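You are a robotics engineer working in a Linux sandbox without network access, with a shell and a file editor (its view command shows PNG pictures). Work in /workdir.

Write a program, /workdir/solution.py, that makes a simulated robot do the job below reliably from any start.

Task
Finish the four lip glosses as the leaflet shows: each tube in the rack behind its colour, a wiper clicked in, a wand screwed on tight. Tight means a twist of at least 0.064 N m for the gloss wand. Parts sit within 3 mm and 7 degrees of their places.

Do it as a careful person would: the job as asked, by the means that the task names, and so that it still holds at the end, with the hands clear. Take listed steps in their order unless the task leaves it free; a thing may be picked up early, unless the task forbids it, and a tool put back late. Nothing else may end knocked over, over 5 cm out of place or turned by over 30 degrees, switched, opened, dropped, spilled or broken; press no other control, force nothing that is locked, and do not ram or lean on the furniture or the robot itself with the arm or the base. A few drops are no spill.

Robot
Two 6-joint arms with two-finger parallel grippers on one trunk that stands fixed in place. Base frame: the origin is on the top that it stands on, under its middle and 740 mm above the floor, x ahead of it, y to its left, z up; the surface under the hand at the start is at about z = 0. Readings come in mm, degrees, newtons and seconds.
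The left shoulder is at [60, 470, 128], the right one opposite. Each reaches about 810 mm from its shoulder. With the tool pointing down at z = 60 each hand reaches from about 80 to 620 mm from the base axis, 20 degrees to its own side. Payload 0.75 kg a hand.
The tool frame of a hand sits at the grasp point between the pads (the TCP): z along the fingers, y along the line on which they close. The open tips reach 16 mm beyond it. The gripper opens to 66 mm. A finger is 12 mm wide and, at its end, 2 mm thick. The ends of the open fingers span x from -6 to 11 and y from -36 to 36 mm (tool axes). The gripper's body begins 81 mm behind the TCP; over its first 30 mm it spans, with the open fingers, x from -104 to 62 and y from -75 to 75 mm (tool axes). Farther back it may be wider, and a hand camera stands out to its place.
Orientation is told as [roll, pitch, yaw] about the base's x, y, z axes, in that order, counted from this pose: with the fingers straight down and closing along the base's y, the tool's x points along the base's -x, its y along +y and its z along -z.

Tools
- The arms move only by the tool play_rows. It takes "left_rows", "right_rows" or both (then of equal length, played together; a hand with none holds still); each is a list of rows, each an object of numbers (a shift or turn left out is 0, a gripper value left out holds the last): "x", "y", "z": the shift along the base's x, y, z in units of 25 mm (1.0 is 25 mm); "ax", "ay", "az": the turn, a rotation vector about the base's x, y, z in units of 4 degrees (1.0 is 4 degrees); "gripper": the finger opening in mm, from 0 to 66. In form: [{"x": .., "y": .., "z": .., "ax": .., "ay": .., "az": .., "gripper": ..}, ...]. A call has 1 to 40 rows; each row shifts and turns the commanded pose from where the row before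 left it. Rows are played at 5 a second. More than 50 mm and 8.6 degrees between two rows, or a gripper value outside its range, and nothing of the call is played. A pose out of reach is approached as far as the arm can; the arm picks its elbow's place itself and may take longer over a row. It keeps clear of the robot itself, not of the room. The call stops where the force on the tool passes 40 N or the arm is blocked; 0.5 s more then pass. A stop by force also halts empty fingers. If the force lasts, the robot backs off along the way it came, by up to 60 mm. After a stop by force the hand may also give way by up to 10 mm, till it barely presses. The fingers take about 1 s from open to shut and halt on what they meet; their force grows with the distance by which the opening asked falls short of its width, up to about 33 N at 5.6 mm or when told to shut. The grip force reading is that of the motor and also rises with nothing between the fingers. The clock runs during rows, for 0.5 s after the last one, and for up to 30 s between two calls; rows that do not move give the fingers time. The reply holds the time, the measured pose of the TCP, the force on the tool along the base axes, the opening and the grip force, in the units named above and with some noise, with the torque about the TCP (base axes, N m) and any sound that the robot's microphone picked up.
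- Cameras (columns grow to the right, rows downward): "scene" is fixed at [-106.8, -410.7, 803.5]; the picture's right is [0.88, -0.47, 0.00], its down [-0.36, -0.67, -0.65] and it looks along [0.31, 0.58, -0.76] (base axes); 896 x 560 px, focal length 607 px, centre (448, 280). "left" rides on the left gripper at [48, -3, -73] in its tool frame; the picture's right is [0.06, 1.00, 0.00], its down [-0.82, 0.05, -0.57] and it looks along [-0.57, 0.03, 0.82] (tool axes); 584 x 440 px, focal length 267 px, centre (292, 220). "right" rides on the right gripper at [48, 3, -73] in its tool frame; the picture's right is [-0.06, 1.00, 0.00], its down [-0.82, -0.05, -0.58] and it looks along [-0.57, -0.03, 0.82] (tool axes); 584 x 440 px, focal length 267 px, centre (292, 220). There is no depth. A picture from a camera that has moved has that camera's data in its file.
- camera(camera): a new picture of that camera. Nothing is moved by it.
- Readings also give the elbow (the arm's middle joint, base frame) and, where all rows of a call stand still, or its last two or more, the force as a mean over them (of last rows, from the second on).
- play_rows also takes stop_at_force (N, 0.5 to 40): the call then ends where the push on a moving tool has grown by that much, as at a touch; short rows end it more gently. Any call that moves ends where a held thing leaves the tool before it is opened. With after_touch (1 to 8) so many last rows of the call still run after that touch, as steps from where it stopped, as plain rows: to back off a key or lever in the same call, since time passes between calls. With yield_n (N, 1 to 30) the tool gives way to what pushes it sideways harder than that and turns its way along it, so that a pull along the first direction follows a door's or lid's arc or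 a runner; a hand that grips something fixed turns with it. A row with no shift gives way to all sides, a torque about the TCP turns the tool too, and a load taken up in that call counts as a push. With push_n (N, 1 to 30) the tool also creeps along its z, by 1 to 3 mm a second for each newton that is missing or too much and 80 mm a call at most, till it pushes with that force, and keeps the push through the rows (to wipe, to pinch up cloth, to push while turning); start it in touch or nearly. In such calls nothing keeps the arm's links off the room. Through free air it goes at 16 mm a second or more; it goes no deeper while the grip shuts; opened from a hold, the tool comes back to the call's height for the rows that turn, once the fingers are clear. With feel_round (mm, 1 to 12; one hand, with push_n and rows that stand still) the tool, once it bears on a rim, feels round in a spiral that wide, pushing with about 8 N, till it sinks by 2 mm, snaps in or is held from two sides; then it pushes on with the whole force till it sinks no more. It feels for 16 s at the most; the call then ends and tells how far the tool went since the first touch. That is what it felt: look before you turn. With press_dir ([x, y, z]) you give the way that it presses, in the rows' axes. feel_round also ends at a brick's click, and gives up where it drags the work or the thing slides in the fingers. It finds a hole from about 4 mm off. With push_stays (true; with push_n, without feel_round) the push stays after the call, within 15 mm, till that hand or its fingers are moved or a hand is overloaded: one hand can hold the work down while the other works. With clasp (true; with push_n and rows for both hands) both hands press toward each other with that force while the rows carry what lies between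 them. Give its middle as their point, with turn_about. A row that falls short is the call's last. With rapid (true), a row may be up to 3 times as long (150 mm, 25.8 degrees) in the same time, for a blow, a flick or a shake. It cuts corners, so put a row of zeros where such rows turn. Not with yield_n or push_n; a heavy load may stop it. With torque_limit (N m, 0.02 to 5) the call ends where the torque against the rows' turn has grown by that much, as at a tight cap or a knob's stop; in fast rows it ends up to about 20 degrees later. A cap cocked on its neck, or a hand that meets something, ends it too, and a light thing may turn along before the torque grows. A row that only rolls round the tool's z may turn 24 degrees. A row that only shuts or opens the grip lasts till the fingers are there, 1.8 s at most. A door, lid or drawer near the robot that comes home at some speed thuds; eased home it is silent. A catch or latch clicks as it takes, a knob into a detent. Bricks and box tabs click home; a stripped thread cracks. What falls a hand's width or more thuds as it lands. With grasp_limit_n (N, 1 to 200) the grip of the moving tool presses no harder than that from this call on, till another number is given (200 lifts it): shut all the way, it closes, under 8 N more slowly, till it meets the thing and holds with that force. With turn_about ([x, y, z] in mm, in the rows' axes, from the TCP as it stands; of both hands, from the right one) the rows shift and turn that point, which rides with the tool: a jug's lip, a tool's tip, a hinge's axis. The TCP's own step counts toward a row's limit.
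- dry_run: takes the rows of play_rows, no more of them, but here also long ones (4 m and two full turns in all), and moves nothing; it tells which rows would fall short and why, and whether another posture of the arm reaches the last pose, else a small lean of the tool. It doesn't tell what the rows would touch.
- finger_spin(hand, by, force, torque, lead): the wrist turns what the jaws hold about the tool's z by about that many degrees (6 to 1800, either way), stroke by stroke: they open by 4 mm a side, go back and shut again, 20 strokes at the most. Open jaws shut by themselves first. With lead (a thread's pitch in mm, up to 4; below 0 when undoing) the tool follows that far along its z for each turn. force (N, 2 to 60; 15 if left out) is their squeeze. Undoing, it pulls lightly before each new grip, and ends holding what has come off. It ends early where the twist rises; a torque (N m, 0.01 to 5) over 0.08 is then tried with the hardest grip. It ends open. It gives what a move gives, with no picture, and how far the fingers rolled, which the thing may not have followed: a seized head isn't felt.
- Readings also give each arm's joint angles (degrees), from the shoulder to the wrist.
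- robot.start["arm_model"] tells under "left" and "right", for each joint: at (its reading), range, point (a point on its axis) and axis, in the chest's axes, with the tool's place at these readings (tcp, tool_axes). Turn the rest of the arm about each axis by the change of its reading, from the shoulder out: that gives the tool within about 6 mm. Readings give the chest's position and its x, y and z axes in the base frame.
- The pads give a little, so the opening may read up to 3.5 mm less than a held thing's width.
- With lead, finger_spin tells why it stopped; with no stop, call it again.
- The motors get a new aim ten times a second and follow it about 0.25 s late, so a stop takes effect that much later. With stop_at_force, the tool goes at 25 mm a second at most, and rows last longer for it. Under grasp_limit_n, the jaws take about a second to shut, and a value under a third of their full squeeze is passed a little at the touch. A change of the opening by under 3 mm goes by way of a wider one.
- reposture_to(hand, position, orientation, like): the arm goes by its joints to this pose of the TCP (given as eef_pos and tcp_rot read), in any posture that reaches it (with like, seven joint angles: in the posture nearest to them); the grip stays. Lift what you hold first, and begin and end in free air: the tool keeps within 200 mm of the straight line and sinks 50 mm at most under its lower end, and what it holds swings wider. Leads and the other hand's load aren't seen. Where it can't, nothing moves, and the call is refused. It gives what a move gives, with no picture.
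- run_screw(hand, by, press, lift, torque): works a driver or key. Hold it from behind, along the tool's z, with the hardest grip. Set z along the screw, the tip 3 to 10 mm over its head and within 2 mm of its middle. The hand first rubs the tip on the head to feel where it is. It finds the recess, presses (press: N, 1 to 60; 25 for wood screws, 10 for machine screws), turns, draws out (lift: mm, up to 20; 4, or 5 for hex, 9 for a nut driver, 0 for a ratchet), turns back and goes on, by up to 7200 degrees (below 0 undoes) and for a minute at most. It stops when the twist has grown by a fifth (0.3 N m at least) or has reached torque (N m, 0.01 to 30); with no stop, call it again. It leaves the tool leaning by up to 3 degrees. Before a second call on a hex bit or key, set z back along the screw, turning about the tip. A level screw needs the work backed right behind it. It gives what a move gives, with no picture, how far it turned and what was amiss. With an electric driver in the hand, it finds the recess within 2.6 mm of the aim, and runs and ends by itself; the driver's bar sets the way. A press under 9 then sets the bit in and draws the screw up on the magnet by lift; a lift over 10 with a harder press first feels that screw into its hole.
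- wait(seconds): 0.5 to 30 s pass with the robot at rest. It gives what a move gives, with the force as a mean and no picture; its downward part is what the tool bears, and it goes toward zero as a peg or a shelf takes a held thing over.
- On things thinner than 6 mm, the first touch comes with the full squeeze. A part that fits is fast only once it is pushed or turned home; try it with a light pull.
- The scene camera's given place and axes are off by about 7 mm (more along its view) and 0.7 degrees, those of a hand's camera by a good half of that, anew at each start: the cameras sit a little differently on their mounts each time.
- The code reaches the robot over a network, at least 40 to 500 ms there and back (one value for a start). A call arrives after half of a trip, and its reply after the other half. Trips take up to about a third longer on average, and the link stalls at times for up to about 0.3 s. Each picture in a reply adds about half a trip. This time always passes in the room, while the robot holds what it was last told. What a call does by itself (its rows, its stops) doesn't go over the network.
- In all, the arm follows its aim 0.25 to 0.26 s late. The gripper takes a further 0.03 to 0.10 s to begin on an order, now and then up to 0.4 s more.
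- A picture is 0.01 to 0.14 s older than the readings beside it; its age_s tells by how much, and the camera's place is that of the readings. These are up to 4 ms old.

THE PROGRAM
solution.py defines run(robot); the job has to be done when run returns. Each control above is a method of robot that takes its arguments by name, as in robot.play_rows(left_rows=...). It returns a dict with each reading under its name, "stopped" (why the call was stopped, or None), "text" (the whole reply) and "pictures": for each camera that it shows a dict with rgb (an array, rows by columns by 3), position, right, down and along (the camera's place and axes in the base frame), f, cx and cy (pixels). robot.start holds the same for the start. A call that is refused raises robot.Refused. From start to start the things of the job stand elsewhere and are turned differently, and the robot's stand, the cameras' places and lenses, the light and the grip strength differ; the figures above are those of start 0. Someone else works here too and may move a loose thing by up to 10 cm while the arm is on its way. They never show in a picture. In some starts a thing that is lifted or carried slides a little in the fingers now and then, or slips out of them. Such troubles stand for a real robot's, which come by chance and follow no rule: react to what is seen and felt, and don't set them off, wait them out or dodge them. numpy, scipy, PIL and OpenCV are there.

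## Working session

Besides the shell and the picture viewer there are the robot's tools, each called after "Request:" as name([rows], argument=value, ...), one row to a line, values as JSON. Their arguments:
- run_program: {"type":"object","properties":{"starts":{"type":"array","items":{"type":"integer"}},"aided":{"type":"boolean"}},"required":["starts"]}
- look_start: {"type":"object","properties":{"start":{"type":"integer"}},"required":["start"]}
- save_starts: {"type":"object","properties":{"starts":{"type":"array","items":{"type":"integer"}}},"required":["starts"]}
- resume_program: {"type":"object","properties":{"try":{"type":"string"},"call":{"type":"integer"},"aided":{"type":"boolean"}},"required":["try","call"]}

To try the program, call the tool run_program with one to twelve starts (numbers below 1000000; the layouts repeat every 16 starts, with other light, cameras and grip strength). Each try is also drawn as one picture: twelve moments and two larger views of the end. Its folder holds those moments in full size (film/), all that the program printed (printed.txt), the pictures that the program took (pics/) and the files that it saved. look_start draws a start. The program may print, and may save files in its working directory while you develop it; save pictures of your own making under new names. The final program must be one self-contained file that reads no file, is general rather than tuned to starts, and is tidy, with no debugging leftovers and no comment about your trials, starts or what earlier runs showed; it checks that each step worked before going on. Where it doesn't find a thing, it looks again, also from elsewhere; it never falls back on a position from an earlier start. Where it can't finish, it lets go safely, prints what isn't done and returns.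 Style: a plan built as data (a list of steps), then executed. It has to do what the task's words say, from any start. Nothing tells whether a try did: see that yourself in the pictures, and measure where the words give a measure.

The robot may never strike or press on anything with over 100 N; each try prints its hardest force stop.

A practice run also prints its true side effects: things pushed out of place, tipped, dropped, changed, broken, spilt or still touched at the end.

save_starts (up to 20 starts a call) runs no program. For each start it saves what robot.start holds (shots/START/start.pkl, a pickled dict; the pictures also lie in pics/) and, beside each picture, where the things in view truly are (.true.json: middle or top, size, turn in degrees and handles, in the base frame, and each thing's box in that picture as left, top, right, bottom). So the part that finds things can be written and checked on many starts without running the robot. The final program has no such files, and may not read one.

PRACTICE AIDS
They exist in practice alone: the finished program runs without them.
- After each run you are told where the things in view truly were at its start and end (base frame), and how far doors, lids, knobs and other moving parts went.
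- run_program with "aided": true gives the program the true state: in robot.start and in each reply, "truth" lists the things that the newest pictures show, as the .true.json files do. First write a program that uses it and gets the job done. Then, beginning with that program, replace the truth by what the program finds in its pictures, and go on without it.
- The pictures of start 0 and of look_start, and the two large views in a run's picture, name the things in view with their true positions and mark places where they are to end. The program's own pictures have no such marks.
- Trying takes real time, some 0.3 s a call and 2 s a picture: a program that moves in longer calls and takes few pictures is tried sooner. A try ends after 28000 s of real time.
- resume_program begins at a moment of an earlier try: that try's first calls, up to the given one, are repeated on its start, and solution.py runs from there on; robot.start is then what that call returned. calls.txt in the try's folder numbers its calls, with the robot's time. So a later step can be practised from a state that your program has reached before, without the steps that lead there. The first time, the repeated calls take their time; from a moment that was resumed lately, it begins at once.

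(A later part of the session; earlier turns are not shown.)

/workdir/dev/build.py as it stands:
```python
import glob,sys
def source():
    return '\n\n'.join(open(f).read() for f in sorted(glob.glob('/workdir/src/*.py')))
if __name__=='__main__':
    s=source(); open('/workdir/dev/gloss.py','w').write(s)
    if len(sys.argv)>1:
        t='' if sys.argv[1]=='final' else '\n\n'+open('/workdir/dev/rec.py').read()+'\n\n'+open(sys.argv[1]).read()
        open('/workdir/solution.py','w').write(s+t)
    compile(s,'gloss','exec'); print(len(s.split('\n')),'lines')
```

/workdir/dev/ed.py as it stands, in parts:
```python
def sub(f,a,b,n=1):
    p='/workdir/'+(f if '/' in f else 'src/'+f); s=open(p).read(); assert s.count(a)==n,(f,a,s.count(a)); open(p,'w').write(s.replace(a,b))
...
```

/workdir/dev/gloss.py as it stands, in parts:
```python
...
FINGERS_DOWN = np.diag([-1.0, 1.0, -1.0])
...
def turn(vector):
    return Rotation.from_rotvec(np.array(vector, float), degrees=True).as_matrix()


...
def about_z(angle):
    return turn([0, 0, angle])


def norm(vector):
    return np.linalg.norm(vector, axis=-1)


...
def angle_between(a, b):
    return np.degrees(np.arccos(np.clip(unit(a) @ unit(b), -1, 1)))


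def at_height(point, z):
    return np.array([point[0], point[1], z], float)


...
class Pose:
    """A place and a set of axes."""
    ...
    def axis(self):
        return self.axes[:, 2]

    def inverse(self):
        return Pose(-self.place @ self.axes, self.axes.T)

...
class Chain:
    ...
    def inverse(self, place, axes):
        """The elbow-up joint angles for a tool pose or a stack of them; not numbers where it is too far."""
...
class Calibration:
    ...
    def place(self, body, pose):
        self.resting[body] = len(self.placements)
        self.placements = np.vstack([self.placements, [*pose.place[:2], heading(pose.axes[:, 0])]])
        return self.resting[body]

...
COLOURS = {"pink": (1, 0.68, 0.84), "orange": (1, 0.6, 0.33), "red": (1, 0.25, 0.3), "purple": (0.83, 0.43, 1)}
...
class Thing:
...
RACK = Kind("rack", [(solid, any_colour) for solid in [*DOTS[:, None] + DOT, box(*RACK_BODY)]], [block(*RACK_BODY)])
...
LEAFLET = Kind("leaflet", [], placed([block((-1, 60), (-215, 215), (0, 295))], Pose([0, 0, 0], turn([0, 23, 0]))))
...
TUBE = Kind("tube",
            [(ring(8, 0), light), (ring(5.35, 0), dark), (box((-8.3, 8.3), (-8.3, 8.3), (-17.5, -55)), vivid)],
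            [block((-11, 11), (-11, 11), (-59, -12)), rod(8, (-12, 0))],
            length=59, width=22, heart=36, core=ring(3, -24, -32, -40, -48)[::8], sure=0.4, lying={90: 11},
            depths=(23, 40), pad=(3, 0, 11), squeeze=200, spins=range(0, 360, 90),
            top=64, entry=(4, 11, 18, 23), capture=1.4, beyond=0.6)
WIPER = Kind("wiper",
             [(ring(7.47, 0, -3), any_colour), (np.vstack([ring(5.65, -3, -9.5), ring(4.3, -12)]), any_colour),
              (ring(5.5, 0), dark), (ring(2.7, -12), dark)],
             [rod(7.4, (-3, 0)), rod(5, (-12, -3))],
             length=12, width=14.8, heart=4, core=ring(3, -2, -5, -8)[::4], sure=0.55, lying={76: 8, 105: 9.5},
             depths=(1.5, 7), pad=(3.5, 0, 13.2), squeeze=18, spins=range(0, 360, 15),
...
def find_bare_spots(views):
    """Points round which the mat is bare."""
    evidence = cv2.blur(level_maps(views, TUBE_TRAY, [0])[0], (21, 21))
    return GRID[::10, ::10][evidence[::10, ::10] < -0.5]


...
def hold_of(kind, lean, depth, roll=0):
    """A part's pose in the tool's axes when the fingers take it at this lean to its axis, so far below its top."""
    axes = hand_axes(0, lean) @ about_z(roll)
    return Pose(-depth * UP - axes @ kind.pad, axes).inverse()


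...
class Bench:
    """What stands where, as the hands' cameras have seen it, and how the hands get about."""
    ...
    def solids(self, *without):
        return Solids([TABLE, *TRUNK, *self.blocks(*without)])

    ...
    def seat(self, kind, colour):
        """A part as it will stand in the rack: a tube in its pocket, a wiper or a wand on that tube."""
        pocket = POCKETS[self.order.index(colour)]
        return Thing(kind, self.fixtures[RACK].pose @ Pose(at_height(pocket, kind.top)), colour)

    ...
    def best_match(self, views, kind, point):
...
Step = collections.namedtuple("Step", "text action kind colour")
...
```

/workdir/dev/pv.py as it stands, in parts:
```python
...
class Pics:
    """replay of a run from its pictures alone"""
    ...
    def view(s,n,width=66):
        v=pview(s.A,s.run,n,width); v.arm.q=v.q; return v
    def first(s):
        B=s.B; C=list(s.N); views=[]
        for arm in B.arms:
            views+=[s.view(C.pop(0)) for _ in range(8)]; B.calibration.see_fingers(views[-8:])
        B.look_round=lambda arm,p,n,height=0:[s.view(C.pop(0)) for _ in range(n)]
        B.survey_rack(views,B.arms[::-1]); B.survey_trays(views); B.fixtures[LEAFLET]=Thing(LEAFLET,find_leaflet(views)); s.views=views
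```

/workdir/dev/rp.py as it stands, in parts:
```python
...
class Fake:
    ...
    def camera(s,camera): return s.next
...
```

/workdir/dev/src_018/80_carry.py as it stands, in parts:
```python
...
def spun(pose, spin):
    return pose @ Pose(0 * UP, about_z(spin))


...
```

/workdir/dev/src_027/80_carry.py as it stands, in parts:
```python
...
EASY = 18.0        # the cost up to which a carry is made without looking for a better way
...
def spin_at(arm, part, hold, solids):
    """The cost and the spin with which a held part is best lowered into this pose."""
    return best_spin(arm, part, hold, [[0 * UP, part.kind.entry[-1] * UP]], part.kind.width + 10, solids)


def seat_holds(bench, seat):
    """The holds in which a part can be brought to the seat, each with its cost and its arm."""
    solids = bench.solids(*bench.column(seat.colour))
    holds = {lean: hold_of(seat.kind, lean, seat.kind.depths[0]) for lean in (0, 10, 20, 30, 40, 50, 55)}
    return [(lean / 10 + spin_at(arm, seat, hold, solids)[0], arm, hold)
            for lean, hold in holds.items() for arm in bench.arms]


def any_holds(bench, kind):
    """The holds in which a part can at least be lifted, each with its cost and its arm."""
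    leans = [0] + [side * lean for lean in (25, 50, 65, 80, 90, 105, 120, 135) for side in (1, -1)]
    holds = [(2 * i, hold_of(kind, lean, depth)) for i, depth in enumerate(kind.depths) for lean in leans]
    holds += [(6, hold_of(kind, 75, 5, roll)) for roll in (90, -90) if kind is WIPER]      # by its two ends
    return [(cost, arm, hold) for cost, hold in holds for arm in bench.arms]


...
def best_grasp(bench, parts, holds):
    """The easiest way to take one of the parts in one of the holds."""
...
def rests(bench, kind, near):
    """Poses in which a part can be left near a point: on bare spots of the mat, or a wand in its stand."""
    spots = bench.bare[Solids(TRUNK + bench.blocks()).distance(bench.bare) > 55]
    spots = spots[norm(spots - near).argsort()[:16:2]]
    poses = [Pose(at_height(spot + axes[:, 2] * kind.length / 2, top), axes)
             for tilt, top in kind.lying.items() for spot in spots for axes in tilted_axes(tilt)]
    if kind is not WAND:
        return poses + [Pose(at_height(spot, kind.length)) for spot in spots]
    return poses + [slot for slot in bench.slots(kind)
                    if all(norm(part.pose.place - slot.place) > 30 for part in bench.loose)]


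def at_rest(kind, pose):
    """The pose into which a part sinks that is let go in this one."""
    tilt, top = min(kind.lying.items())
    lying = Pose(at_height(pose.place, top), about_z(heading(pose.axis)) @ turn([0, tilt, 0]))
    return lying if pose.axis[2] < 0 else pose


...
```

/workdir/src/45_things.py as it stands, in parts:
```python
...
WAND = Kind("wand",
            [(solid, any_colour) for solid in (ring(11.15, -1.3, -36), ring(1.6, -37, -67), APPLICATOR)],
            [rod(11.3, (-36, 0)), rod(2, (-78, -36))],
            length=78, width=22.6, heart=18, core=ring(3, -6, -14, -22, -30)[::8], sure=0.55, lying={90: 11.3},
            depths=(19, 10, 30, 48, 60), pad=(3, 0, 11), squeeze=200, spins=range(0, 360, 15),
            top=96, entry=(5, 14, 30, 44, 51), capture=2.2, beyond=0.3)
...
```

```bash
cd /workdir/dev; export OMP_NUM_THREADS=1; python - <<'EOF'
from ed import *
sub('80_carry.py','''    holds += [(6, hold_of(kind, 75, 5, roll)) for roll in (90, -90) if kind is WIPER]      # by its two ends
''','''    if kind is WIPER:      # also by its two ends, or from beyond its narrow end
        holds += [(6, hold_of(kind, 75, 5, roll)) for roll in (90, -90)]
        holds += [(14, hold_of(kind, lean, 7)) for lean in (150, -150, 165, -165, 180)]
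''')
EOF
python build.py; cat > t93.py <<'EOF'
from pv import *
import time
P=Pics('028_start172'); P.first(); B=P.B; L=B.fixtures[LEAFLET]; B.bare=find_bare_spots(P.views)
for c in COLOURS:
    for k in (TUBE,)+((WIPER,) if c!='purple' else ()): B.mounted[k,c]=B.seat(k,c)
holds=seat_holds(B,B.seat(WIPER,'purple'))
part,s=B.best_match([P.view(n) for n in (446,448,450)],WIPER,np.array([455,109,7.])); part.stray=True
def chain(part):
    for i in range(4):
        B.loose=[part]; g=best_grasp(B,[part],holds)
        if g.cost<=EASY: print('   direct %.1f'%g.cost); return
        a=best_grasp(B,[part],any_holds(B,WIPER))
        if a.part is None: print('   none; direct',g.cost); return
        tool=part.pose.spun(a.spin)@a.hold.inverse()
        B.loose=[]; best=(np.inf,None); t=time.time()
        for pose in rests(B,WIPER,(tool.place+B.fixtures[RACK].pose.place)/2):
            cost,spin=spin_at(a.arm,Thing(WIPER,pose),a.hold,B.solids())
            if cost<best[0]:
                again=best_grasp(B,[Thing(WIPER,at_rest(WIPER,pose))],holds).cost
                best=min(best,(cost+min(again,50),pose.spun(spin)),key=by_cost)
        print('   aside %.1f'%a.cost,a.arm.name,'lean %.0f'%angle_between(tool.axis,-part.pose.axis),'tool',tool.axis.round(2),a.opening,'-> rest %.1f'%best[0],best[1] and (best[1].place.round(),best[1].axis.round(2),(best[1]@a.hold.inverse()).axis.round(2)),'%.0fs'%(time.time()-t))
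        if best[1] is None: return
        part=Thing(WIPER,at_rest(WIPER,best[1])); part.stray=True
for gx in (-3,0,2):
    B.fixtures[LEAFLET]=Thing(LEAFLET,L.pose@Pose([gx,0,0])); print('as seen',gx); chain(part)
B.fixtures[LEAFLET]=L
for y in (170,0,-150):
    for name,p in [('upside down',Pose([-8,y,0],FINGERS_DOWN)),('upright',Pose([-8,y,12]))]+[('lying %d'%a,Pose(np.array([-8.,y,8])+3*about_z(a)[:,0],about_z(a)@turn([0,76,0]))) for a in (0,45,90,135,180)]:
        q=Thing(WIPER,L.pose@p); q.stray=True; print(name,y); chain(q)
EOF
timeout 550 python t93.py
```

```text
2030 lines
as seen -3
   aside 18.0 left lean 165 tool [ 0.46 -0.05 -0.89] 25.8 -> rest inf None 1s
as seen 0
   aside 18.0 left lean 165 tool [ 0.46 -0.05 -0.89] 25.8 -> rest inf None 1s
as seen 2
   aside 18.0 left lean 165 tool [ 0.46 -0.05 -0.89] 25.8 -> rest inf None 1s
upside down 170
   aside 10.0 left lean 135 tool [ 0.71 -0.04 -0.71] 25.8 -> rest 14.6 (array([457., 275.,  10.]), array([-0.48, -0.84, -0.26]), array([-0.25, -0.43, -0.87])) 11s
   direct 11.4
upright 170
   direct 8.0
lying 0 170
   aside 5.6 left lean 105 tool [ 0.48 -0.03 -0.87] 25.8 -> rest 13.7 (array([106., 160.,  10.]), array([ 0.97,  0.  , -0.26]), array([ 0.,  0., -1.])) 37s
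   direct 11.2
lying 45 170
   aside 47.6 left lean 90 tool [ 0.35 -0.04 -0.94] 25.8 -> rest 14.0 (array([106., 160.,  10.]), array([ 0.97,  0.  , -0.26]), array([-0.26, -0.  , -0.97])) 29s
   direct 11.2
lying 90 170
   aside 13.1 left lean 75 tool [ 0.48 -0.07 -0.87] 25.8 -> rest 15.0 (array([106., 160.,   8.]), array([0.97, 0.  , 0.24]), array([-0.02,  0.  , -1.  ])) 30s
   direct 11.2
lying 135 170
   none; direct inf
lying 180 170
   direct 12.1
upside down 0
   aside 9.9 right lean 135 tool [ 0.71 -0.04 -0.71] 25.8 -> rest 17.7 (array([ 97., 165.,  10.]), array([-0.48,  0.84, -0.26]), array([-0.25,  0.43, -0.87])) 4s
   direct 13.3
upright 0
   direct 8.1
lying 0 0
   aside 5.8 right lean 105 tool [ 0.48 -0.03 -0.87] 25.8 -> rest 14.9 (array([  55., -123.,   10.]), array([-0.84, -0.48, -0.26]), array([ 0.,  0., -1.])) 21s
   direct 12.3
lying 45 0
   aside 48.9 right lean 90 tool [ 0.35 -0.04 -0.94] 25.8 -> rest 15.0 (array([  55., -123.,   10.]), array([-0.84, -0.48, -0.26]), array([ 0.22,  0.13, -0.97])) 20s
   direct 12.3
lying 90 0
   aside 13.4 right lean 75 tool [ 0.48 -0.07 -0.87] 25.8 -> rest 16.7 (array([143.,  45.,   8.]), array([0.49, 0.84, 0.24]), array([-0.01, -0.02, -1.  ])) 19s
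   direct 11.9
lying 135 0
   aside 64.9 right lean 50 tool [ 0.44 -0.2  -0.87] 25.8 -> rest 8.0 (array([100., 120.,  12.]), array([0., 0., 1.]), array([-0.54,  0.54, -0.64])) 5s
   direct 3.1
lying 180 0
   direct 14.1
upside down -150
   aside 10.2 right lean 135 tool [ 0.71 -0.04 -0.71] 25.8 -> rest 15.1 (array([  66., -200.,   10.]), array([ 0.97,  0.  , -0.26]), array([ 0.5 , -0.  , -0.87])) 10s
   direct 12.0
upright -150
   direct 8.1
lying 0 -150
   aside 5.7 right lean 105 tool [ 0.48 -0.03 -0.87] 25.8 -> rest 13.9 (array([ 100., -234.,   10.]), array([ 0.  ,  0.97, -0.26]), array([ 0.,  0., -1.])) 25s
   direct 11.4
lying 45 -150
   aside 58.9 right lean 105 tool [ 0.52  0.13 -0.84] 20.8 -> rest 13.6 (array([ 100., -234.,   10.]), array([ 0.  ,  0.97, -0.26]), array([ 0.,  0., -1.])) 28s
   direct 11.4
lying 90 -150
   aside 13.2 right lean 75 tool [ 0.48 -0.07 -0.87] 25.8 -> rest 15.7 (array([  55., -197.,    8.]), array([-0.84,  0.49,  0.24]), array([ 0.02, -0.01, -1.  ])) 29s
   direct 11.7
lying 135 -150
   none; direct inf
lying 180 -150
   direct 13.6
```

```bash
cd /workdir/dev; export OMP_NUM_THREADS=1; cp src_027/45_things.py ../src/45_things.py; python - <<'EOF'
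from ed import *
sub('80_carry.py','''    if kind is not WAND:
        return poses + [Pose(at_height(spot, kind.length)) for spot in spots]
''','''    poses += [Pose(spot, FINGERS_DOWN) for spot in spots if kind is WIPER]      # on its flange
    if kind is not WAND:
        return poses + [Pose(at_height(spot, kind.length)) for spot in spots]
''')
sub('80_carry.py','''    return lying if pose.axis[2] < 0 else pose
''','''    return lying if -0.9 < pose.axis[2] < 0 else pose
''')
EOF
python build.py; sed -i 's/^for y in (170,0,-150)/for y in (170,)/' t93.py; timeout 550 python t93.py
```

```text
2031 lines
as seen -3
   aside 22.4 left lean 180 tool [ 0.67 -0.05 -0.74] 25.8 -> rest 53.5 (array([100., 120.,   0.]), array([ 0.,  0., -1.]), array([-0.,  0., -1.])) 1s
   aside 9.6 left lean 135 tool [-0.71 -0.   -0.71] 25.8 -> rest 14.3 (array([ 14., 160.,  10.]), array([-0.97,  0.  , -0.26]), array([-0.5 ,  0.  , -0.87])) 11s
   direct 11.2
as seen 0
   aside 18.7 left lean 165 tool [ 0.46 -0.05 -0.89] 25.8 -> rest 54.4 (array([100., 160.,   0.]), array([ 0.,  0., -1.]), array([-0.07,  0.25, -0.97])) 1s
   aside 9.6 left lean 135 tool [-0.68  0.18 -0.71] 25.8 -> rest 14.3 (array([ 66., 160.,  10.]), array([ 0.97,  0.  , -0.26]), array([ 0.5 , -0.  , -0.87])) 14s
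   direct 11.3
as seen 2
   aside 18.0 left lean 165 tool [ 0.46 -0.05 -0.89] 25.8 -> rest 54.4 (array([100., 160.,   0.]), array([ 0.,  0., -1.]), array([-0.07,  0.25, -0.97])) 1s
   aside 9.6 left lean 135 tool [-0.68  0.18 -0.71] 25.8 -> rest 14.3 (array([ 66., 160.,  10.]), array([ 0.97,  0.  , -0.26]), array([ 0.5 , -0.  , -0.87])) 14s
   direct 11.3
upside down 170
   aside 12.8 left lean 135 tool [ 0.71 -0.04 -0.71] 25.8 -> rest 14.6 (array([457., 275.,  10.]), array([-0.48, -0.84, -0.26]), array([-0.25, -0.43, -0.87])) 12s
   direct 11.4
upright 170
   direct 12.1
lying 0 170
   aside 9.7 left lean 105 tool [ 0.48 -0.03 -0.87] 25.8 -> rest 13.7 (array([103., 115.,  10.]), array([ 0.48, -0.84, -0.26]), array([-0.,  0., -1.])) 28s
   direct 11.7
lying 45 170
   none; direct inf
lying 90 170
   aside 50.1 left lean 75 tool [ 0.68 -0.12 -0.73] 20.8 -> rest 15.3 (array([463., 285.,   8.]), array([0.49, 0.84, 0.24]), array([-0.01, -0.02, -1.  ])) 25s
   direct 11.5
lying 135 170
   none; direct inf
lying 180 170
   direct 14.3
```

```bash
cd /workdir; grep -n "left the tool" runs/028_start172/calls.txt | head; sed -n 380,450p runs/028_start172/calls.txt | cut -c1-150; tail -2 runs/028_start172/calls.txt | cut -c1-150
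```

```text
380 754.6 s camera
381 759.2 s play_rows
382 763.5 s play_rows
383 763.7 s camera
384 766.2 s play_rows
385 766.4 s camera
386 772.8 s play_rows
387 773.0 s camera
388 776.1 s play_rows
389 776.3 s camera
390 780.4 s play_rows
391 780.6 s camera
392 784.6 s play_rows
393 784.7 s camera
394 787.9 s play_rows
395 788.1 s camera
396 792.3 s play_rows
397 792.5 s camera
398 807.0 s play_rows
399 810.7 s play_rows
400 810.9 s camera
401 815.9 s play_rows
402 816.0 s camera
403 819.8 s play_rows
404 820.0 s camera
405 855.1 s play_rows
406 855.3 s camera
407 857.9 s play_rows
408 858.1 s camera
409 864.5 s play_rows
410 864.6 s camera
411 867.8 s play_rows
412 867.9 s camera
413 872.1 s play_rows
414 872.3 s camera
415 877.3 s play_rows
416 877.5 s camera
417 881.5 s play_rows
418 881.7 s camera
419 885.5 s play_rows
420 885.6 s camera
421 890.2 s play_rows
422 893.9 s play_rows
423 894.1 s camera
424 896.7 s play_rows
425 896.8 s camera
426 903.2 s play_rows
427 903.4 s camera
428 906.6 s play_rows
429 906.8 s camera
430 911.0 s play_rows
431 911.1 s camera
432 916.1 s play_rows
433 916.3 s camera
434 920.4 s play_rows
435 920.6 s camera
436 924.4 s play_rows
437 924.6 s camera
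438 931.6 s play_rows
439 935.4 s play_rows
440 935.5 s camera
441 940.3 s play_rows
442 940.5 s camera
443 944.3 s play_rows
444 944.5 s camera
445 979.4 s play_rows
446 979.5 s camera
447 982.1 s play_rows
448 982.2 s camera
449 988.7 s play_rows
450 988.9 s camera
901 2042.5 s play_rows
902 2046.4 s play_rows
```

```bash
cd /workdir/dev; export OMP_NUM_THREADS=1; cat rec.py | head -70; ls *.py | tr '\n' ' '; sed -n 330,380p ../runs/028_start172/calls.txt | tr '\n' ';'
```

```text
import pickle as _pk, time as _tm, traceback as _tb
np.set_printoptions(precision=2,suppress=True,linewidth=190)
class Rec:
    def __init__(s,robot):
        s._r=robot; s.start=robot.start; s.Refused=robot.Refused; s.log=[]; s.notes=[]; s.truth=robot.start.get('truth'); s.t0=_tm.time(); s.time=0
        s.start=dict(robot.start); s.start.pop('truth',None)
    def __getattr__(s,name):
        def f(**k):
            r=getattr(s._r,name)(**k); d=dict(r)
            if 'time_s' in d: s.time=d['time_s']
            if d.get('truth'): s.truth=d['truth']
            if d.get('pictures'):
                d['pictures']={c:{**p,'rgb':cv2.imencode('.png',np.ascontiguousarray(p['rgb']),[cv2.IMWRITE_PNG_COMPRESSION,1])[1]} for c,p in d['pictures'].items()}
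            s.log.append((name,k,d)); r=dict(r); r.pop('truth',None); return r
        return f
    def note(s,*a): s.notes.append((len(s.log),)+a)
    def save(s):
        _pk.dump(dict(start=s._r.start,log=s.log,notes=s.notes),open('rec.pkl','wb')); print('real %.0f cpu %.0f robot %.0f calls %d'%(_tm.time()-s.t0,_tm.process_time(),s.time,len(s.log)))
a.py bn.py build.py cases.py crop.py cut.py e1.py e2.py e3.py e4.py e5.py e6.py ed.py ev.py geo.py gloss.py gloss018.py gloss025.py kin.py lay.py lib0.py lint.py mp.py pv.py rack0.py rec.py rp.py rs.py sheet.py solution_022_final.py solution_026_final.py solution_027_final.py sv.py t1.py t10.py t11.py t12.py t13.py t14.py t15.py t16.py t17.py t18.py t2.py t20.py t21.py t22.py t23.py t3.py t30.py t31.py t32.py t33.py t34.py t35.py t36.py t37.py t38.py t39.py t4.py t40.py t41.py t42.py t43.py t44.py t45.py t46.py t47.py t5.py t50.py t51.py t52.py t53.py t54.py t55.py t56.py t57.py t58.py t59.py t6.py t60.py t61.py t62.py t63.py t64.py t65.py t66.py t67.py t68.py t69.py t7.py t70.py t71.py t72.py t73.py t74.py t75.py t76.py t77.py t78.py t79.py t8.py t80.py t81.py t82.py t83.py t84.py t85.py t86.py t87.py t88.py t89.py t9.py t90.py t91.py t92.py t93.py tr.py trace.py trace_fault.py trace_stand.py tw.py vw.py 330 671.3 s play_rows;331 672.8 s play_rows;332 674.3 s play_rows;333 675.7 s play_rows;334 677.8 s play_rows;335 679.3 s play_rows;336 679.5 s camera;337 681.3 s play_rows;338 682.8 s play_rows;339 684.5 s play_rows;340 685.7 s play_rows;341 687.0 s play_rows;342 688.5 s play_rows;343 689.9 s play_rows;344 691.4 s play_rows;345 693.6 s play_rows;346 695.7 s play_rows;347 696.9 s play_rows;348 697.2 s camera;349 700.8 s play_rows;350 701.0 s camera;351 702.9 s play_rows;352 704.5 s play_rows;353 706.0 s play_rows;354 707.5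 s play_rows;355 708.7 s play_rows;356 710.0 s play_rows;357 711.3 s play_rows;358 712.5 s play_rows;359 713.8 s play_rows;360 715.1 s play_rows;361 716.4 s play_rows;362 717.9 s play_rows;363 719.4 s play_rows;364 721.7 s play_rows;365 725.4 s play_rows;366 725.6 s camera;367 728.2 s play_rows;368 728.3 s camera;369 734.8 s play_rows;370 734.9 s camera;371 738.1 s play_rows;372 738.3 s camera;373 742.5 s play_rows;374 742.7 s camera;375 746.7 s play_rows;376 746.9 s camera;377 750.1 s play_rows;378 750.2 s camera;379 754.4 s play_rows;380 754.6 s camera;
```

```bash
cd /workdir/dev; export OMP_NUM_THREADS=1; head -30 ev.py; (time timeout 500 python ev.py 2>&1 | tail -8)
```

```text
"""python ev.py module part/of [kinds]: examine on the recorded cases"""
import sys,glob,pickle,time,importlib,copy
import numpy as np
G=importlib.import_module(sys.argv[1]); globals().update({k:v for k,v in vars(G).items() if k[0]!='_'})
np.set_printoptions(precision=2,suppress=True,linewidth=190)
KINDS={k.name:k for k in (TUBE,WIPER,WAND,RACK,TUBE_TRAY,WAND_TRAY,LEAFLET)}
class F: pass
def setup(s,c):
    f=F(); f.start=s; B=Bench(f); B.order=list(COLOURS); kind=KINDS[c['kind']]; V=[]
    for name,err,q,width,focal,middle,rgb,truth in c['views']:
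        a=B.arms[name=='right']; a.errors=err; v=View.__new__(View); v.arm,v.q,v.width,v.focal,v.middle,v.rgb,v.errors,v.truth=a,q,width,focal,middle,rgb.astype('f4'),None,truth; v.aim(); V.append(v)
    T={t['name']+str(np.round(np.array(t['centre'])/3)):t for v in V for t in v.truth}; offs=[]
    for name,col,stray,p,ax in c['things']:
        t=Thing(KINDS[name],Pose(p,ax),col); t.stray=stray
        if t.kind not in SLOTS:
            B.fixtures[t.kind]=t
            for n in T:
                if name in n and name!='leaflet' and norm(np.array(T[n]['centre'][:2])-p[:2])<25: offs.append((norm(p-c['point']),np.r_[p[:2]-T[n]['centre'][:2],0]))
        elif t.kind is kind and stray: pass
        elif col and norm(B.fixtures[RACK].pose.inner(p)[:2]-POCKETS[:,:2]).min()<3: B.mounted[t.kind,col]=t
        else: B.loose.append(t)
    off=min(offs,key=by_cost)[1] if offs else np.zeros(3)
    true=[(norm(np.array(t['centre'])+off-c['point']),np.array(t['centre'])+off,t.get('tilt',0)) for n,t in T.items() if c['kind'] in n and 'tray' not in n]
    true=[t for t in true if t[0]<60 and all(norm(p.pose.outer([0,0,-p.kind.length/2])-t[1])>9 for p in B.parts() if p.kind is kind)]
    return B,V,kind,min(true,key=by_cost) if true else None
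def cases():
    for f in sorted(glob.glob('/tmp/cases/*.pkl')):
        s,C=pickle.load(open(f,'rb'))
        for c in C:
            if c['views']: yield s,c
Traceback (most recent call last):
  File "/workdir/dev/ev.py", line 4, in <module>
    G=importlib.import_module(sys.argv[1]); globals().update({k:v for k,v in vars(G).items() if k[0]!='_'})
                              ~~~~~~~~^^^
IndexError: list index out of range
real	0m0.099s
user	0m0.082s
sys	0m0.015s
```

```bash
cd /workdir/dev; export OMP_NUM_THREADS=1; sed -n 30,60p ev.py; cat trace.py; (time (timeout 500 python ev.py gloss 0/2 wiper > /tmp/ev0.txt 2>&1 & timeout 500 python ev.py gloss 1/2 wiper > /tmp/ev1.txt 2>&1; wait)); tail -4 /tmp/ev0.txt /tmp/ev1.txt
```

```text
            if c['views']: yield s,c
if __name__=='__main__':
    k,n=map(int,sys.argv[2].split('/')); kinds=sys.argv[3] if len(sys.argv)>3 else 'tube wiper wand'
    for j,(s,c) in enumerate(cases()):
        if j%n!=k or c['kind'] not in kinds and c['run'][-3:]+':%d'%c['at'] not in kinds: continue
        B,V,kind,true=setup(s,c); Q=[V]; B.look_round=lambda *a,**k:Q.pop() if Q else []
        got=[]; lacks=B.lacks
        ms=B.match_stray; sc=[]
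        def spy(views,kd,*a,**k):
            r=ms(views,kd,*a,**k); sc.append('%s%.2f'%('' if kd is kind else 'rival ',r[1])); return r
        B.match_stray=spy; before=len(B.loose); t0=time.time(); B.examine(kind,c['point']); p=B.loose[-1] if len(B.loose)>before else None
        if p and true:
            e=p.pose.outer([0,0,-kind.length/2])-true[1]; tl=angle_between(p.pose.axis,UP); res='%s err %s tilt %.0f/%d'%('ok ' if norm(e)<7 and abs(tl-true[2])<12 else 'BAD',e.round(1),tl,true[2])
        else: res='FALSE' if p else 'MISS tilt %d at %.0f'%(true[2],true[0]) if true else 'none'
        print('%3d %s:%d %s %s %s %.0fs'%(j,c['run'][-3:],c['at'],c['kind'],res,sc,time.time()-t0),flush=True)
# ---- development tracer
_R=None; _depth=[0]; _tf=None; _B=[None]
def _say(*a):
    _tf.write('%4d %6.0f %s%s\n'%(len(_R.log),_R.time,'  '*_depth[0],' '.join(str(x) for x in a))); _tf.flush()
def _near(kind,c):
    T=[t for t in (_R.truth or []) if kind.name in t['name'] and ('tray' in kind.name)==('tray' in t['name'])]
    if not T: return ''
    t=min(T,key=lambda t:norm(np.array(t['centre'])-c)); return 'err%s tilt%s'%((c-np.array(t['centre'])).round(1),t.get('tilt'))
def _fmt(x):
    if isinstance(x,Thing):
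        c=x.pose.outer([0,0,-getattr(x.kind,'length',-27)/2])
        return '<%s %s %s ax%s %s>'%(x.kind.name,x.colour or '',x.pose.place.round(1),x.pose.axis.round(2),_near(x.kind,c))
    if isinstance(x,Pose): return 'P%s%s'%(x.place.round(1),x.axis.round(2))
    if isinstance(x,Kind): return x.name
    if isinstance(x,Arm): return x.name
    if isinstance(x,View): return 'view%d'%x.i
    if isinstance(x,Bench) or isinstance(x,Solids) or callable(x): return ''
    if isinstance(x,Grasp):
        if x.part is None: return 'none'
        return 'cost %.1f %s %s lean %.0f spin %s n%d open %.0f'%(x.cost,_fmt(x.arm),_fmt(x.part),np.degrees(np.arctan2(-x.hold.axis[0],-x.hold.axis[2])),x.spin,10*len(x.ways[0])+len(x.ways[-1]),x.opening)
    if isinstance(x,(list,tuple)): return '['+' '.join(_fmt(y) for y in x[:5])+']'
    if isinstance(x,np.ndarray): return str(x.round(1)) if x.size<8 else 'arr'
    if isinstance(x,(float,np.floating)): return '%.2f'%x
    return str(x)
def _wrap(owner,name,before=True,after=None):
    f=owner[name] if isinstance(owner,dict) else getattr(owner,name)
    def g(*a,**k):
        if before: _say(name,*[_fmt(x) for x in a if not (isinstance(x,list) and len(x)>5)])
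        _depth[0]+=1
        try: r=f(*a,**k)
        except Exception as e:
            _depth[0]-=1; _say(name,'RAISED',repr(e)); raise
        _depth[0]-=1
        if after: 
            t=after(r,*a,**k)
            if t is not None: _say(name,'->',t)
        return r
    g.__name__=name
    if isinstance(owner,dict): owner[name]=g
    else: setattr(owner,name,g)
def _install():
    G=globals()
    def look(v,arm):
        v.i=len(_R.log)-1; _R.note('view',arm.name,'',arm.errors)
    _wrap(Arm,'look',False,look)
    def mt(r,views,kind,*a,**k):
        if len(views)==1: _R.note('match',views[0].i,kind.name,r[0].pose.place,r[0].pose.axes,r[1],views[0].errors); return '%s %s %.2f'%(_fmt(views[0]),_fmt(r[0]),r[1])
    _wrap(G,'match',False,mt)
    def sv(r,B,*a,**k):
        _B[0]=B; _R.note('bench',[(t.kind.name,t.colour,t.stray,t.pose.place,t.pose.axes) for t in [*B.fixtures.values(),*B.loose,*B.mounted.values()]],[a.errors for a in B.arms])
        return ''.join('\n'+' '*16+_fmt(t)+' stray'*t.stray for t in [*B.fixtures.values(),*B.loose])+''.join('\n'+' '*16+str(a.errors.round(2)) for a in B.arms)
    _wrap(Bench,'survey',True,sv)
    _wrap(Bench,'examine',True,lambda r,B,*a:'%d views, last loose %s'%(len(r),_fmt(B.loose[-1]) if B.loose else ''))
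    _wrap(Arm,'settle',False,lambda r,arm,goal,point,*a,**k:arm.miss(goal,point).round(1))
    _wrap(Arm,'grip',False,lambda r,arm,*a,**k:'%s: %.1f'%(a,r))
    def call(r,arm,rows,**k):
        d=_R.log[-1][2]
        if r or d.get('heard'): return '%s STOP %s f%s heard %s'%(arm.name,str(r)[:70],d[arm.name+'_contact_force'],d.get('heard'))
    _wrap(Arm,'call',False,call)
    res=lambda r,*a,**k:_fmt(r)
    for n in ('choose_grasp','match_stray','see_rack','see_seat','free_rolls','release'): _wrap(G,n,False,res)
    for n in ('mount','click','tighten','find_seat','set_down','let_go','take'): _wrap(G,n,True)
    _wrap(G,'check_load',False,lambda r,view:_fmt(view.arm.load.pose))
    _wrap(G,'let_in',False,lambda r,B,arm,seat:'%s off %s'%(r,((arm.pose()@arm.load.pose).place-seat.place).round(1)))
_src_run=run
def run(robot):
    global _R,_tf
    _R=Rec(robot); _tf=open('trace.txt','w'); _install()
    if '_fault' in globals(): _fault()
    try: _src_run(_R)
    except Exception: _tb.print_exc(); _say(_tb.format_exc())
    finally: _R.save()
real	0m29.561s
user	0m43.420s
sys	0m0.676s
tail: option used in invalid context -- 4
```

```bash
cd /workdir/dev; cat /tmp/ev0.txt /tmp/ev1.txt | awk '{print $4}' | sort | uniq -c; grep -h -v " ok \| none" /tmp/ev0.txt /tmp/ev1.txt; cp trace.py trace_wiper.py; cat >> trace_wiper.py <<'EOF'
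def _fault():
    plain=Bench.survey
    def survey(B,attempt):
        plain(B,attempt)
        for kind in (TUBE,WIPER):
            for colour in COLOURS:
                seat=B.seat(kind,colour)
                for part in list(B.loose):
                    if part.kind is kind and norm(part.pose.place-seat.pose.place)<8 and (kind is TUBE or colour!='purple'):
                        B.loose.remove(part); B.mounted[kind,colour]=seat; seat.fast=True
    def fresh(B,attempt):
        rack=Bench.survey_rack
        def sr(s,views,arms):
            rack(s,views,arms)
            for colour in COLOURS:
                for kind in (TUBE,WIPER):
                    if (kind is TUBE or colour!='purple') and (kind,colour) not in s.mounted:
                        s.mounted[kind,colour]=s.seat(kind,colour); s.mounted[kind,colour].fast=True
        Bench.survey_rack=sr
        try: plain(B,attempt)
        finally: Bench.survey_rack=rack
    Bench.survey=fresh
    globals()['build_plan']=lambda:[Step("set a wiper in the neck", mount, WIPER, 'purple'),Step("click the wiper in", click, WIPER, 'purple')]
EOF
python build.py trace_wiper.py
```

```text
      3 none
     25 ok
2031 lines
```

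Request:
resume_program(try="028_start172", call=380, aided=true)

```text
start 172: the program ran to its end; ended at 755 s after 0 calls; force stops 0; side effects: none; picture: runs/031_start172/film.png
truly, at the start (base frame, mm): filling rack middle [248.0, 13.0, 14.0], turned 45.0 degrees; pink gloss tube middle [322.0, 252.0, 35.0], turned -87.0 degrees; orange gloss tube middle [316.0, 360.0, 35.0], turned -87.0 degrees; red gloss tube middle [324.0, 198.0, 35.0], turned -87.0 degrees; purple gloss tube middle [319.0, 306.0, 35.0], turned -87.0 degrees; white wiper middle [216.0, 355.0, 21.0], turned 93.0 degrees; gloss wand middle [290.0, -156.0, 52.0], turned 83.0 degrees; white wiper middle [233.0, 281.0, 12.0], turned 19.0 degrees; gloss wand middle [284.0, -209.0, 52.0], turned 83.0 degrees; white wiper middle [222.0, 247.0, 21.0], turned 93.0 degrees; gloss wand middle [277.0, -263.0, 52.0], turned 83.0 degrees; white wiper middle [225.0, 193.0, 21.0], turned 93.0 degrees; gloss wand middle [270.0, -317.0, 52.0], turned 83.0 degrees; wand tray middle [300.0, -239.0, 28.0], turned -97.0 degrees; gloss leaflet middle [559.0, -73.0, 133.0], turned -92.0 degrees; tube tray middle [275.0, 277.0, 11.0], turned -87.0 degrees
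truly, at the end (base frame, mm): filling rack middle [248.0, 13.0, 14.0], turned 45.0 degrees; pink gloss tube middle [187.0, -36.0, 35.0], turned -135.0 degrees; orange gloss tube middle [224.0, 1.0, 35.0], turned -135.0 degrees; red gloss tube middle [260.0, 37.0, 35.0], turned -45.0 degrees; purple gloss tube middle [297.0, 75.0, 35.0], turned -135.0 degrees; white wiper middle [260.0, 37.0, 62.0], turned 60.0 degrees; gloss wand middle [290.0, -156.0, 52.0], turned 83.0 degrees; white wiper middle [463.0, 108.0, 9.0], turned 178.0 degrees; gloss wand middle [284.0, -209.0, 52.0], turned 83.0 degrees; white wiper middle [224.0, 1.0, 62.0], turned 73.0 degrees; gloss wand middle [277.0, -263.0, 52.0], turned 83.0 degrees; white wiper middle [187.0, -36.0, 62.0], turned 76.0 degrees; gloss wand middle [270.0, -317.0, 52.0], turned 83.0 degrees; tube tray middle [275.0, 277.0, 11.0], turned -87.0 degrees; wand tray middle [300.0, -239.0, 28.0], turned -97.0 degrees
Traceback (most recent call last):
  File "solution.py", line 2122, in run
    try: _src_run(_R)
         ~~~~~~~~^^^^
  File "solution.py", line 2010, in run
    bench, plan, tries = Bench(robot), build_plan(), collections.Counter()
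                         ~~~~~^^^^^^^
  File "solution.py", line 1257, in __init__
    self.arms = [Arm(robot, "left"), Arm(robot, "right")]
                                     ~~~^^^^^^^^^^^^^^^^
  File "solution.py", line 262, in __init__
    self.picture_bias = self.tool_in(robot.start["pictures"][name]).place - self.reading.place
                                     ~~~~~~~~~~~~~~~~~~~~~~~^^^^^^
KeyError: 'right'
real 0 cpu 1 robot 0 calls 0
```

```bash
cd /workdir/dev; cat >> trace_wiper.py <<'EOF'
    _R.start['pictures']={c:_R.camera(camera=c)['pictures'][c] for c in ('left','right')}
EOF
python build.py trace_wiper.py
```

```text
2031 lines
```

Request:
resume_program(try="028_start172", call=380, aided=true)

```text
start 172: the program ran to its end; ended at 1724 s after 354 calls; force stops 0; side effects: none; picture: runs/032_start172/film.png
truly, at the start (base frame, mm): filling rack middle [248.0, 13.0, 14.0], turned 45.0 degrees; pink gloss tube middle [322.0, 252.0, 35.0], turned -87.0 degrees; orange gloss tube middle [316.0, 360.0, 35.0], turned -87.0 degrees; red gloss tube middle [324.0, 198.0, 35.0], turned -87.0 degrees; purple gloss tube middle [319.0, 306.0, 35.0], turned -87.0 degrees; white wiper middle [216.0, 355.0, 21.0], turned 93.0 degrees; gloss wand middle [290.0, -156.0, 52.0], turned 83.0 degrees; white wiper middle [233.0, 281.0, 12.0], turned 19.0 degrees; gloss wand middle [284.0, -209.0, 52.0], turned 83.0 degrees; white wiper middle [222.0, 247.0, 21.0], turned 93.0 degrees; gloss wand middle [277.0, -263.0, 52.0], turned 83.0 degrees; white wiper middle [225.0, 193.0, 21.0], turned 93.0 degrees; gloss wand middle [270.0, -317.0, 52.0], turned 83.0 degrees; wand tray middle [300.0, -239.0, 28.0], turned -97.0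 degrees; gloss leaflet middle [559.0, -73.0, 133.0], turned -92.0 degrees; tube tray middle [275.0, 277.0, 11.0], turned -87.0 degrees
truly, at the end (base frame, mm): filling rack middle [248.0, 13.0, 14.0], turned 45.0 degrees; pink gloss tube middle [187.0, -36.0, 35.0], turned -135.0 degrees; orange gloss tube middle [224.0, 1.0, 35.0], turned -135.0 degrees; red gloss tube middle [260.0, 37.0, 35.0], turned -45.0 degrees; purple gloss tube middle [297.0, 75.0, 35.0], turned -135.0 degrees; white wiper middle [260.0, 37.0, 62.0], turned 60.0 degrees; gloss wand middle [290.0, -156.0, 52.0], turned 83.0 degrees; white wiper middle [103.0, 122.0, 6.0], turned 135.0 degrees; gloss wand middle [284.0, -209.0, 52.0], turned 83.0 degrees; white wiper middle [224.0, 1.0, 62.0], turned 73.0 degrees; gloss wand middle [277.0, -263.0, 52.0], turned 83.0 degrees; white wiper middle [187.0, -36.0, 62.0], turned 76.0 degrees; gloss wand middle [270.0, -317.0, 52.0], turned 83.0 degrees; tube tray middle [275.0, 277.0, 11.0], turned -87.0 degrees; wand tray middle [300.0, -239.0, 28.0], turned -97.0 degrees
purple, set a wiper in the neck: no wiper for the purple gloss is in the pictures
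purple, set a wiper in the neck: no wiper for the purple gloss is in the pictures
purple, set a wiper in the neck: no hand can bring a wiper to the purple pocket
purple, set a wiper in the neck: the wiper is not where it was seen
purple, set a wiper in the neck: the wiper is not where it was seen
purple, set a wiper in the neck: the wiper is not where it was seen
Not done: purple, set a wiper in the neck
Not done: purple, click the wiper in
real 1046 cpu 122 robot 1724 calls 354
```

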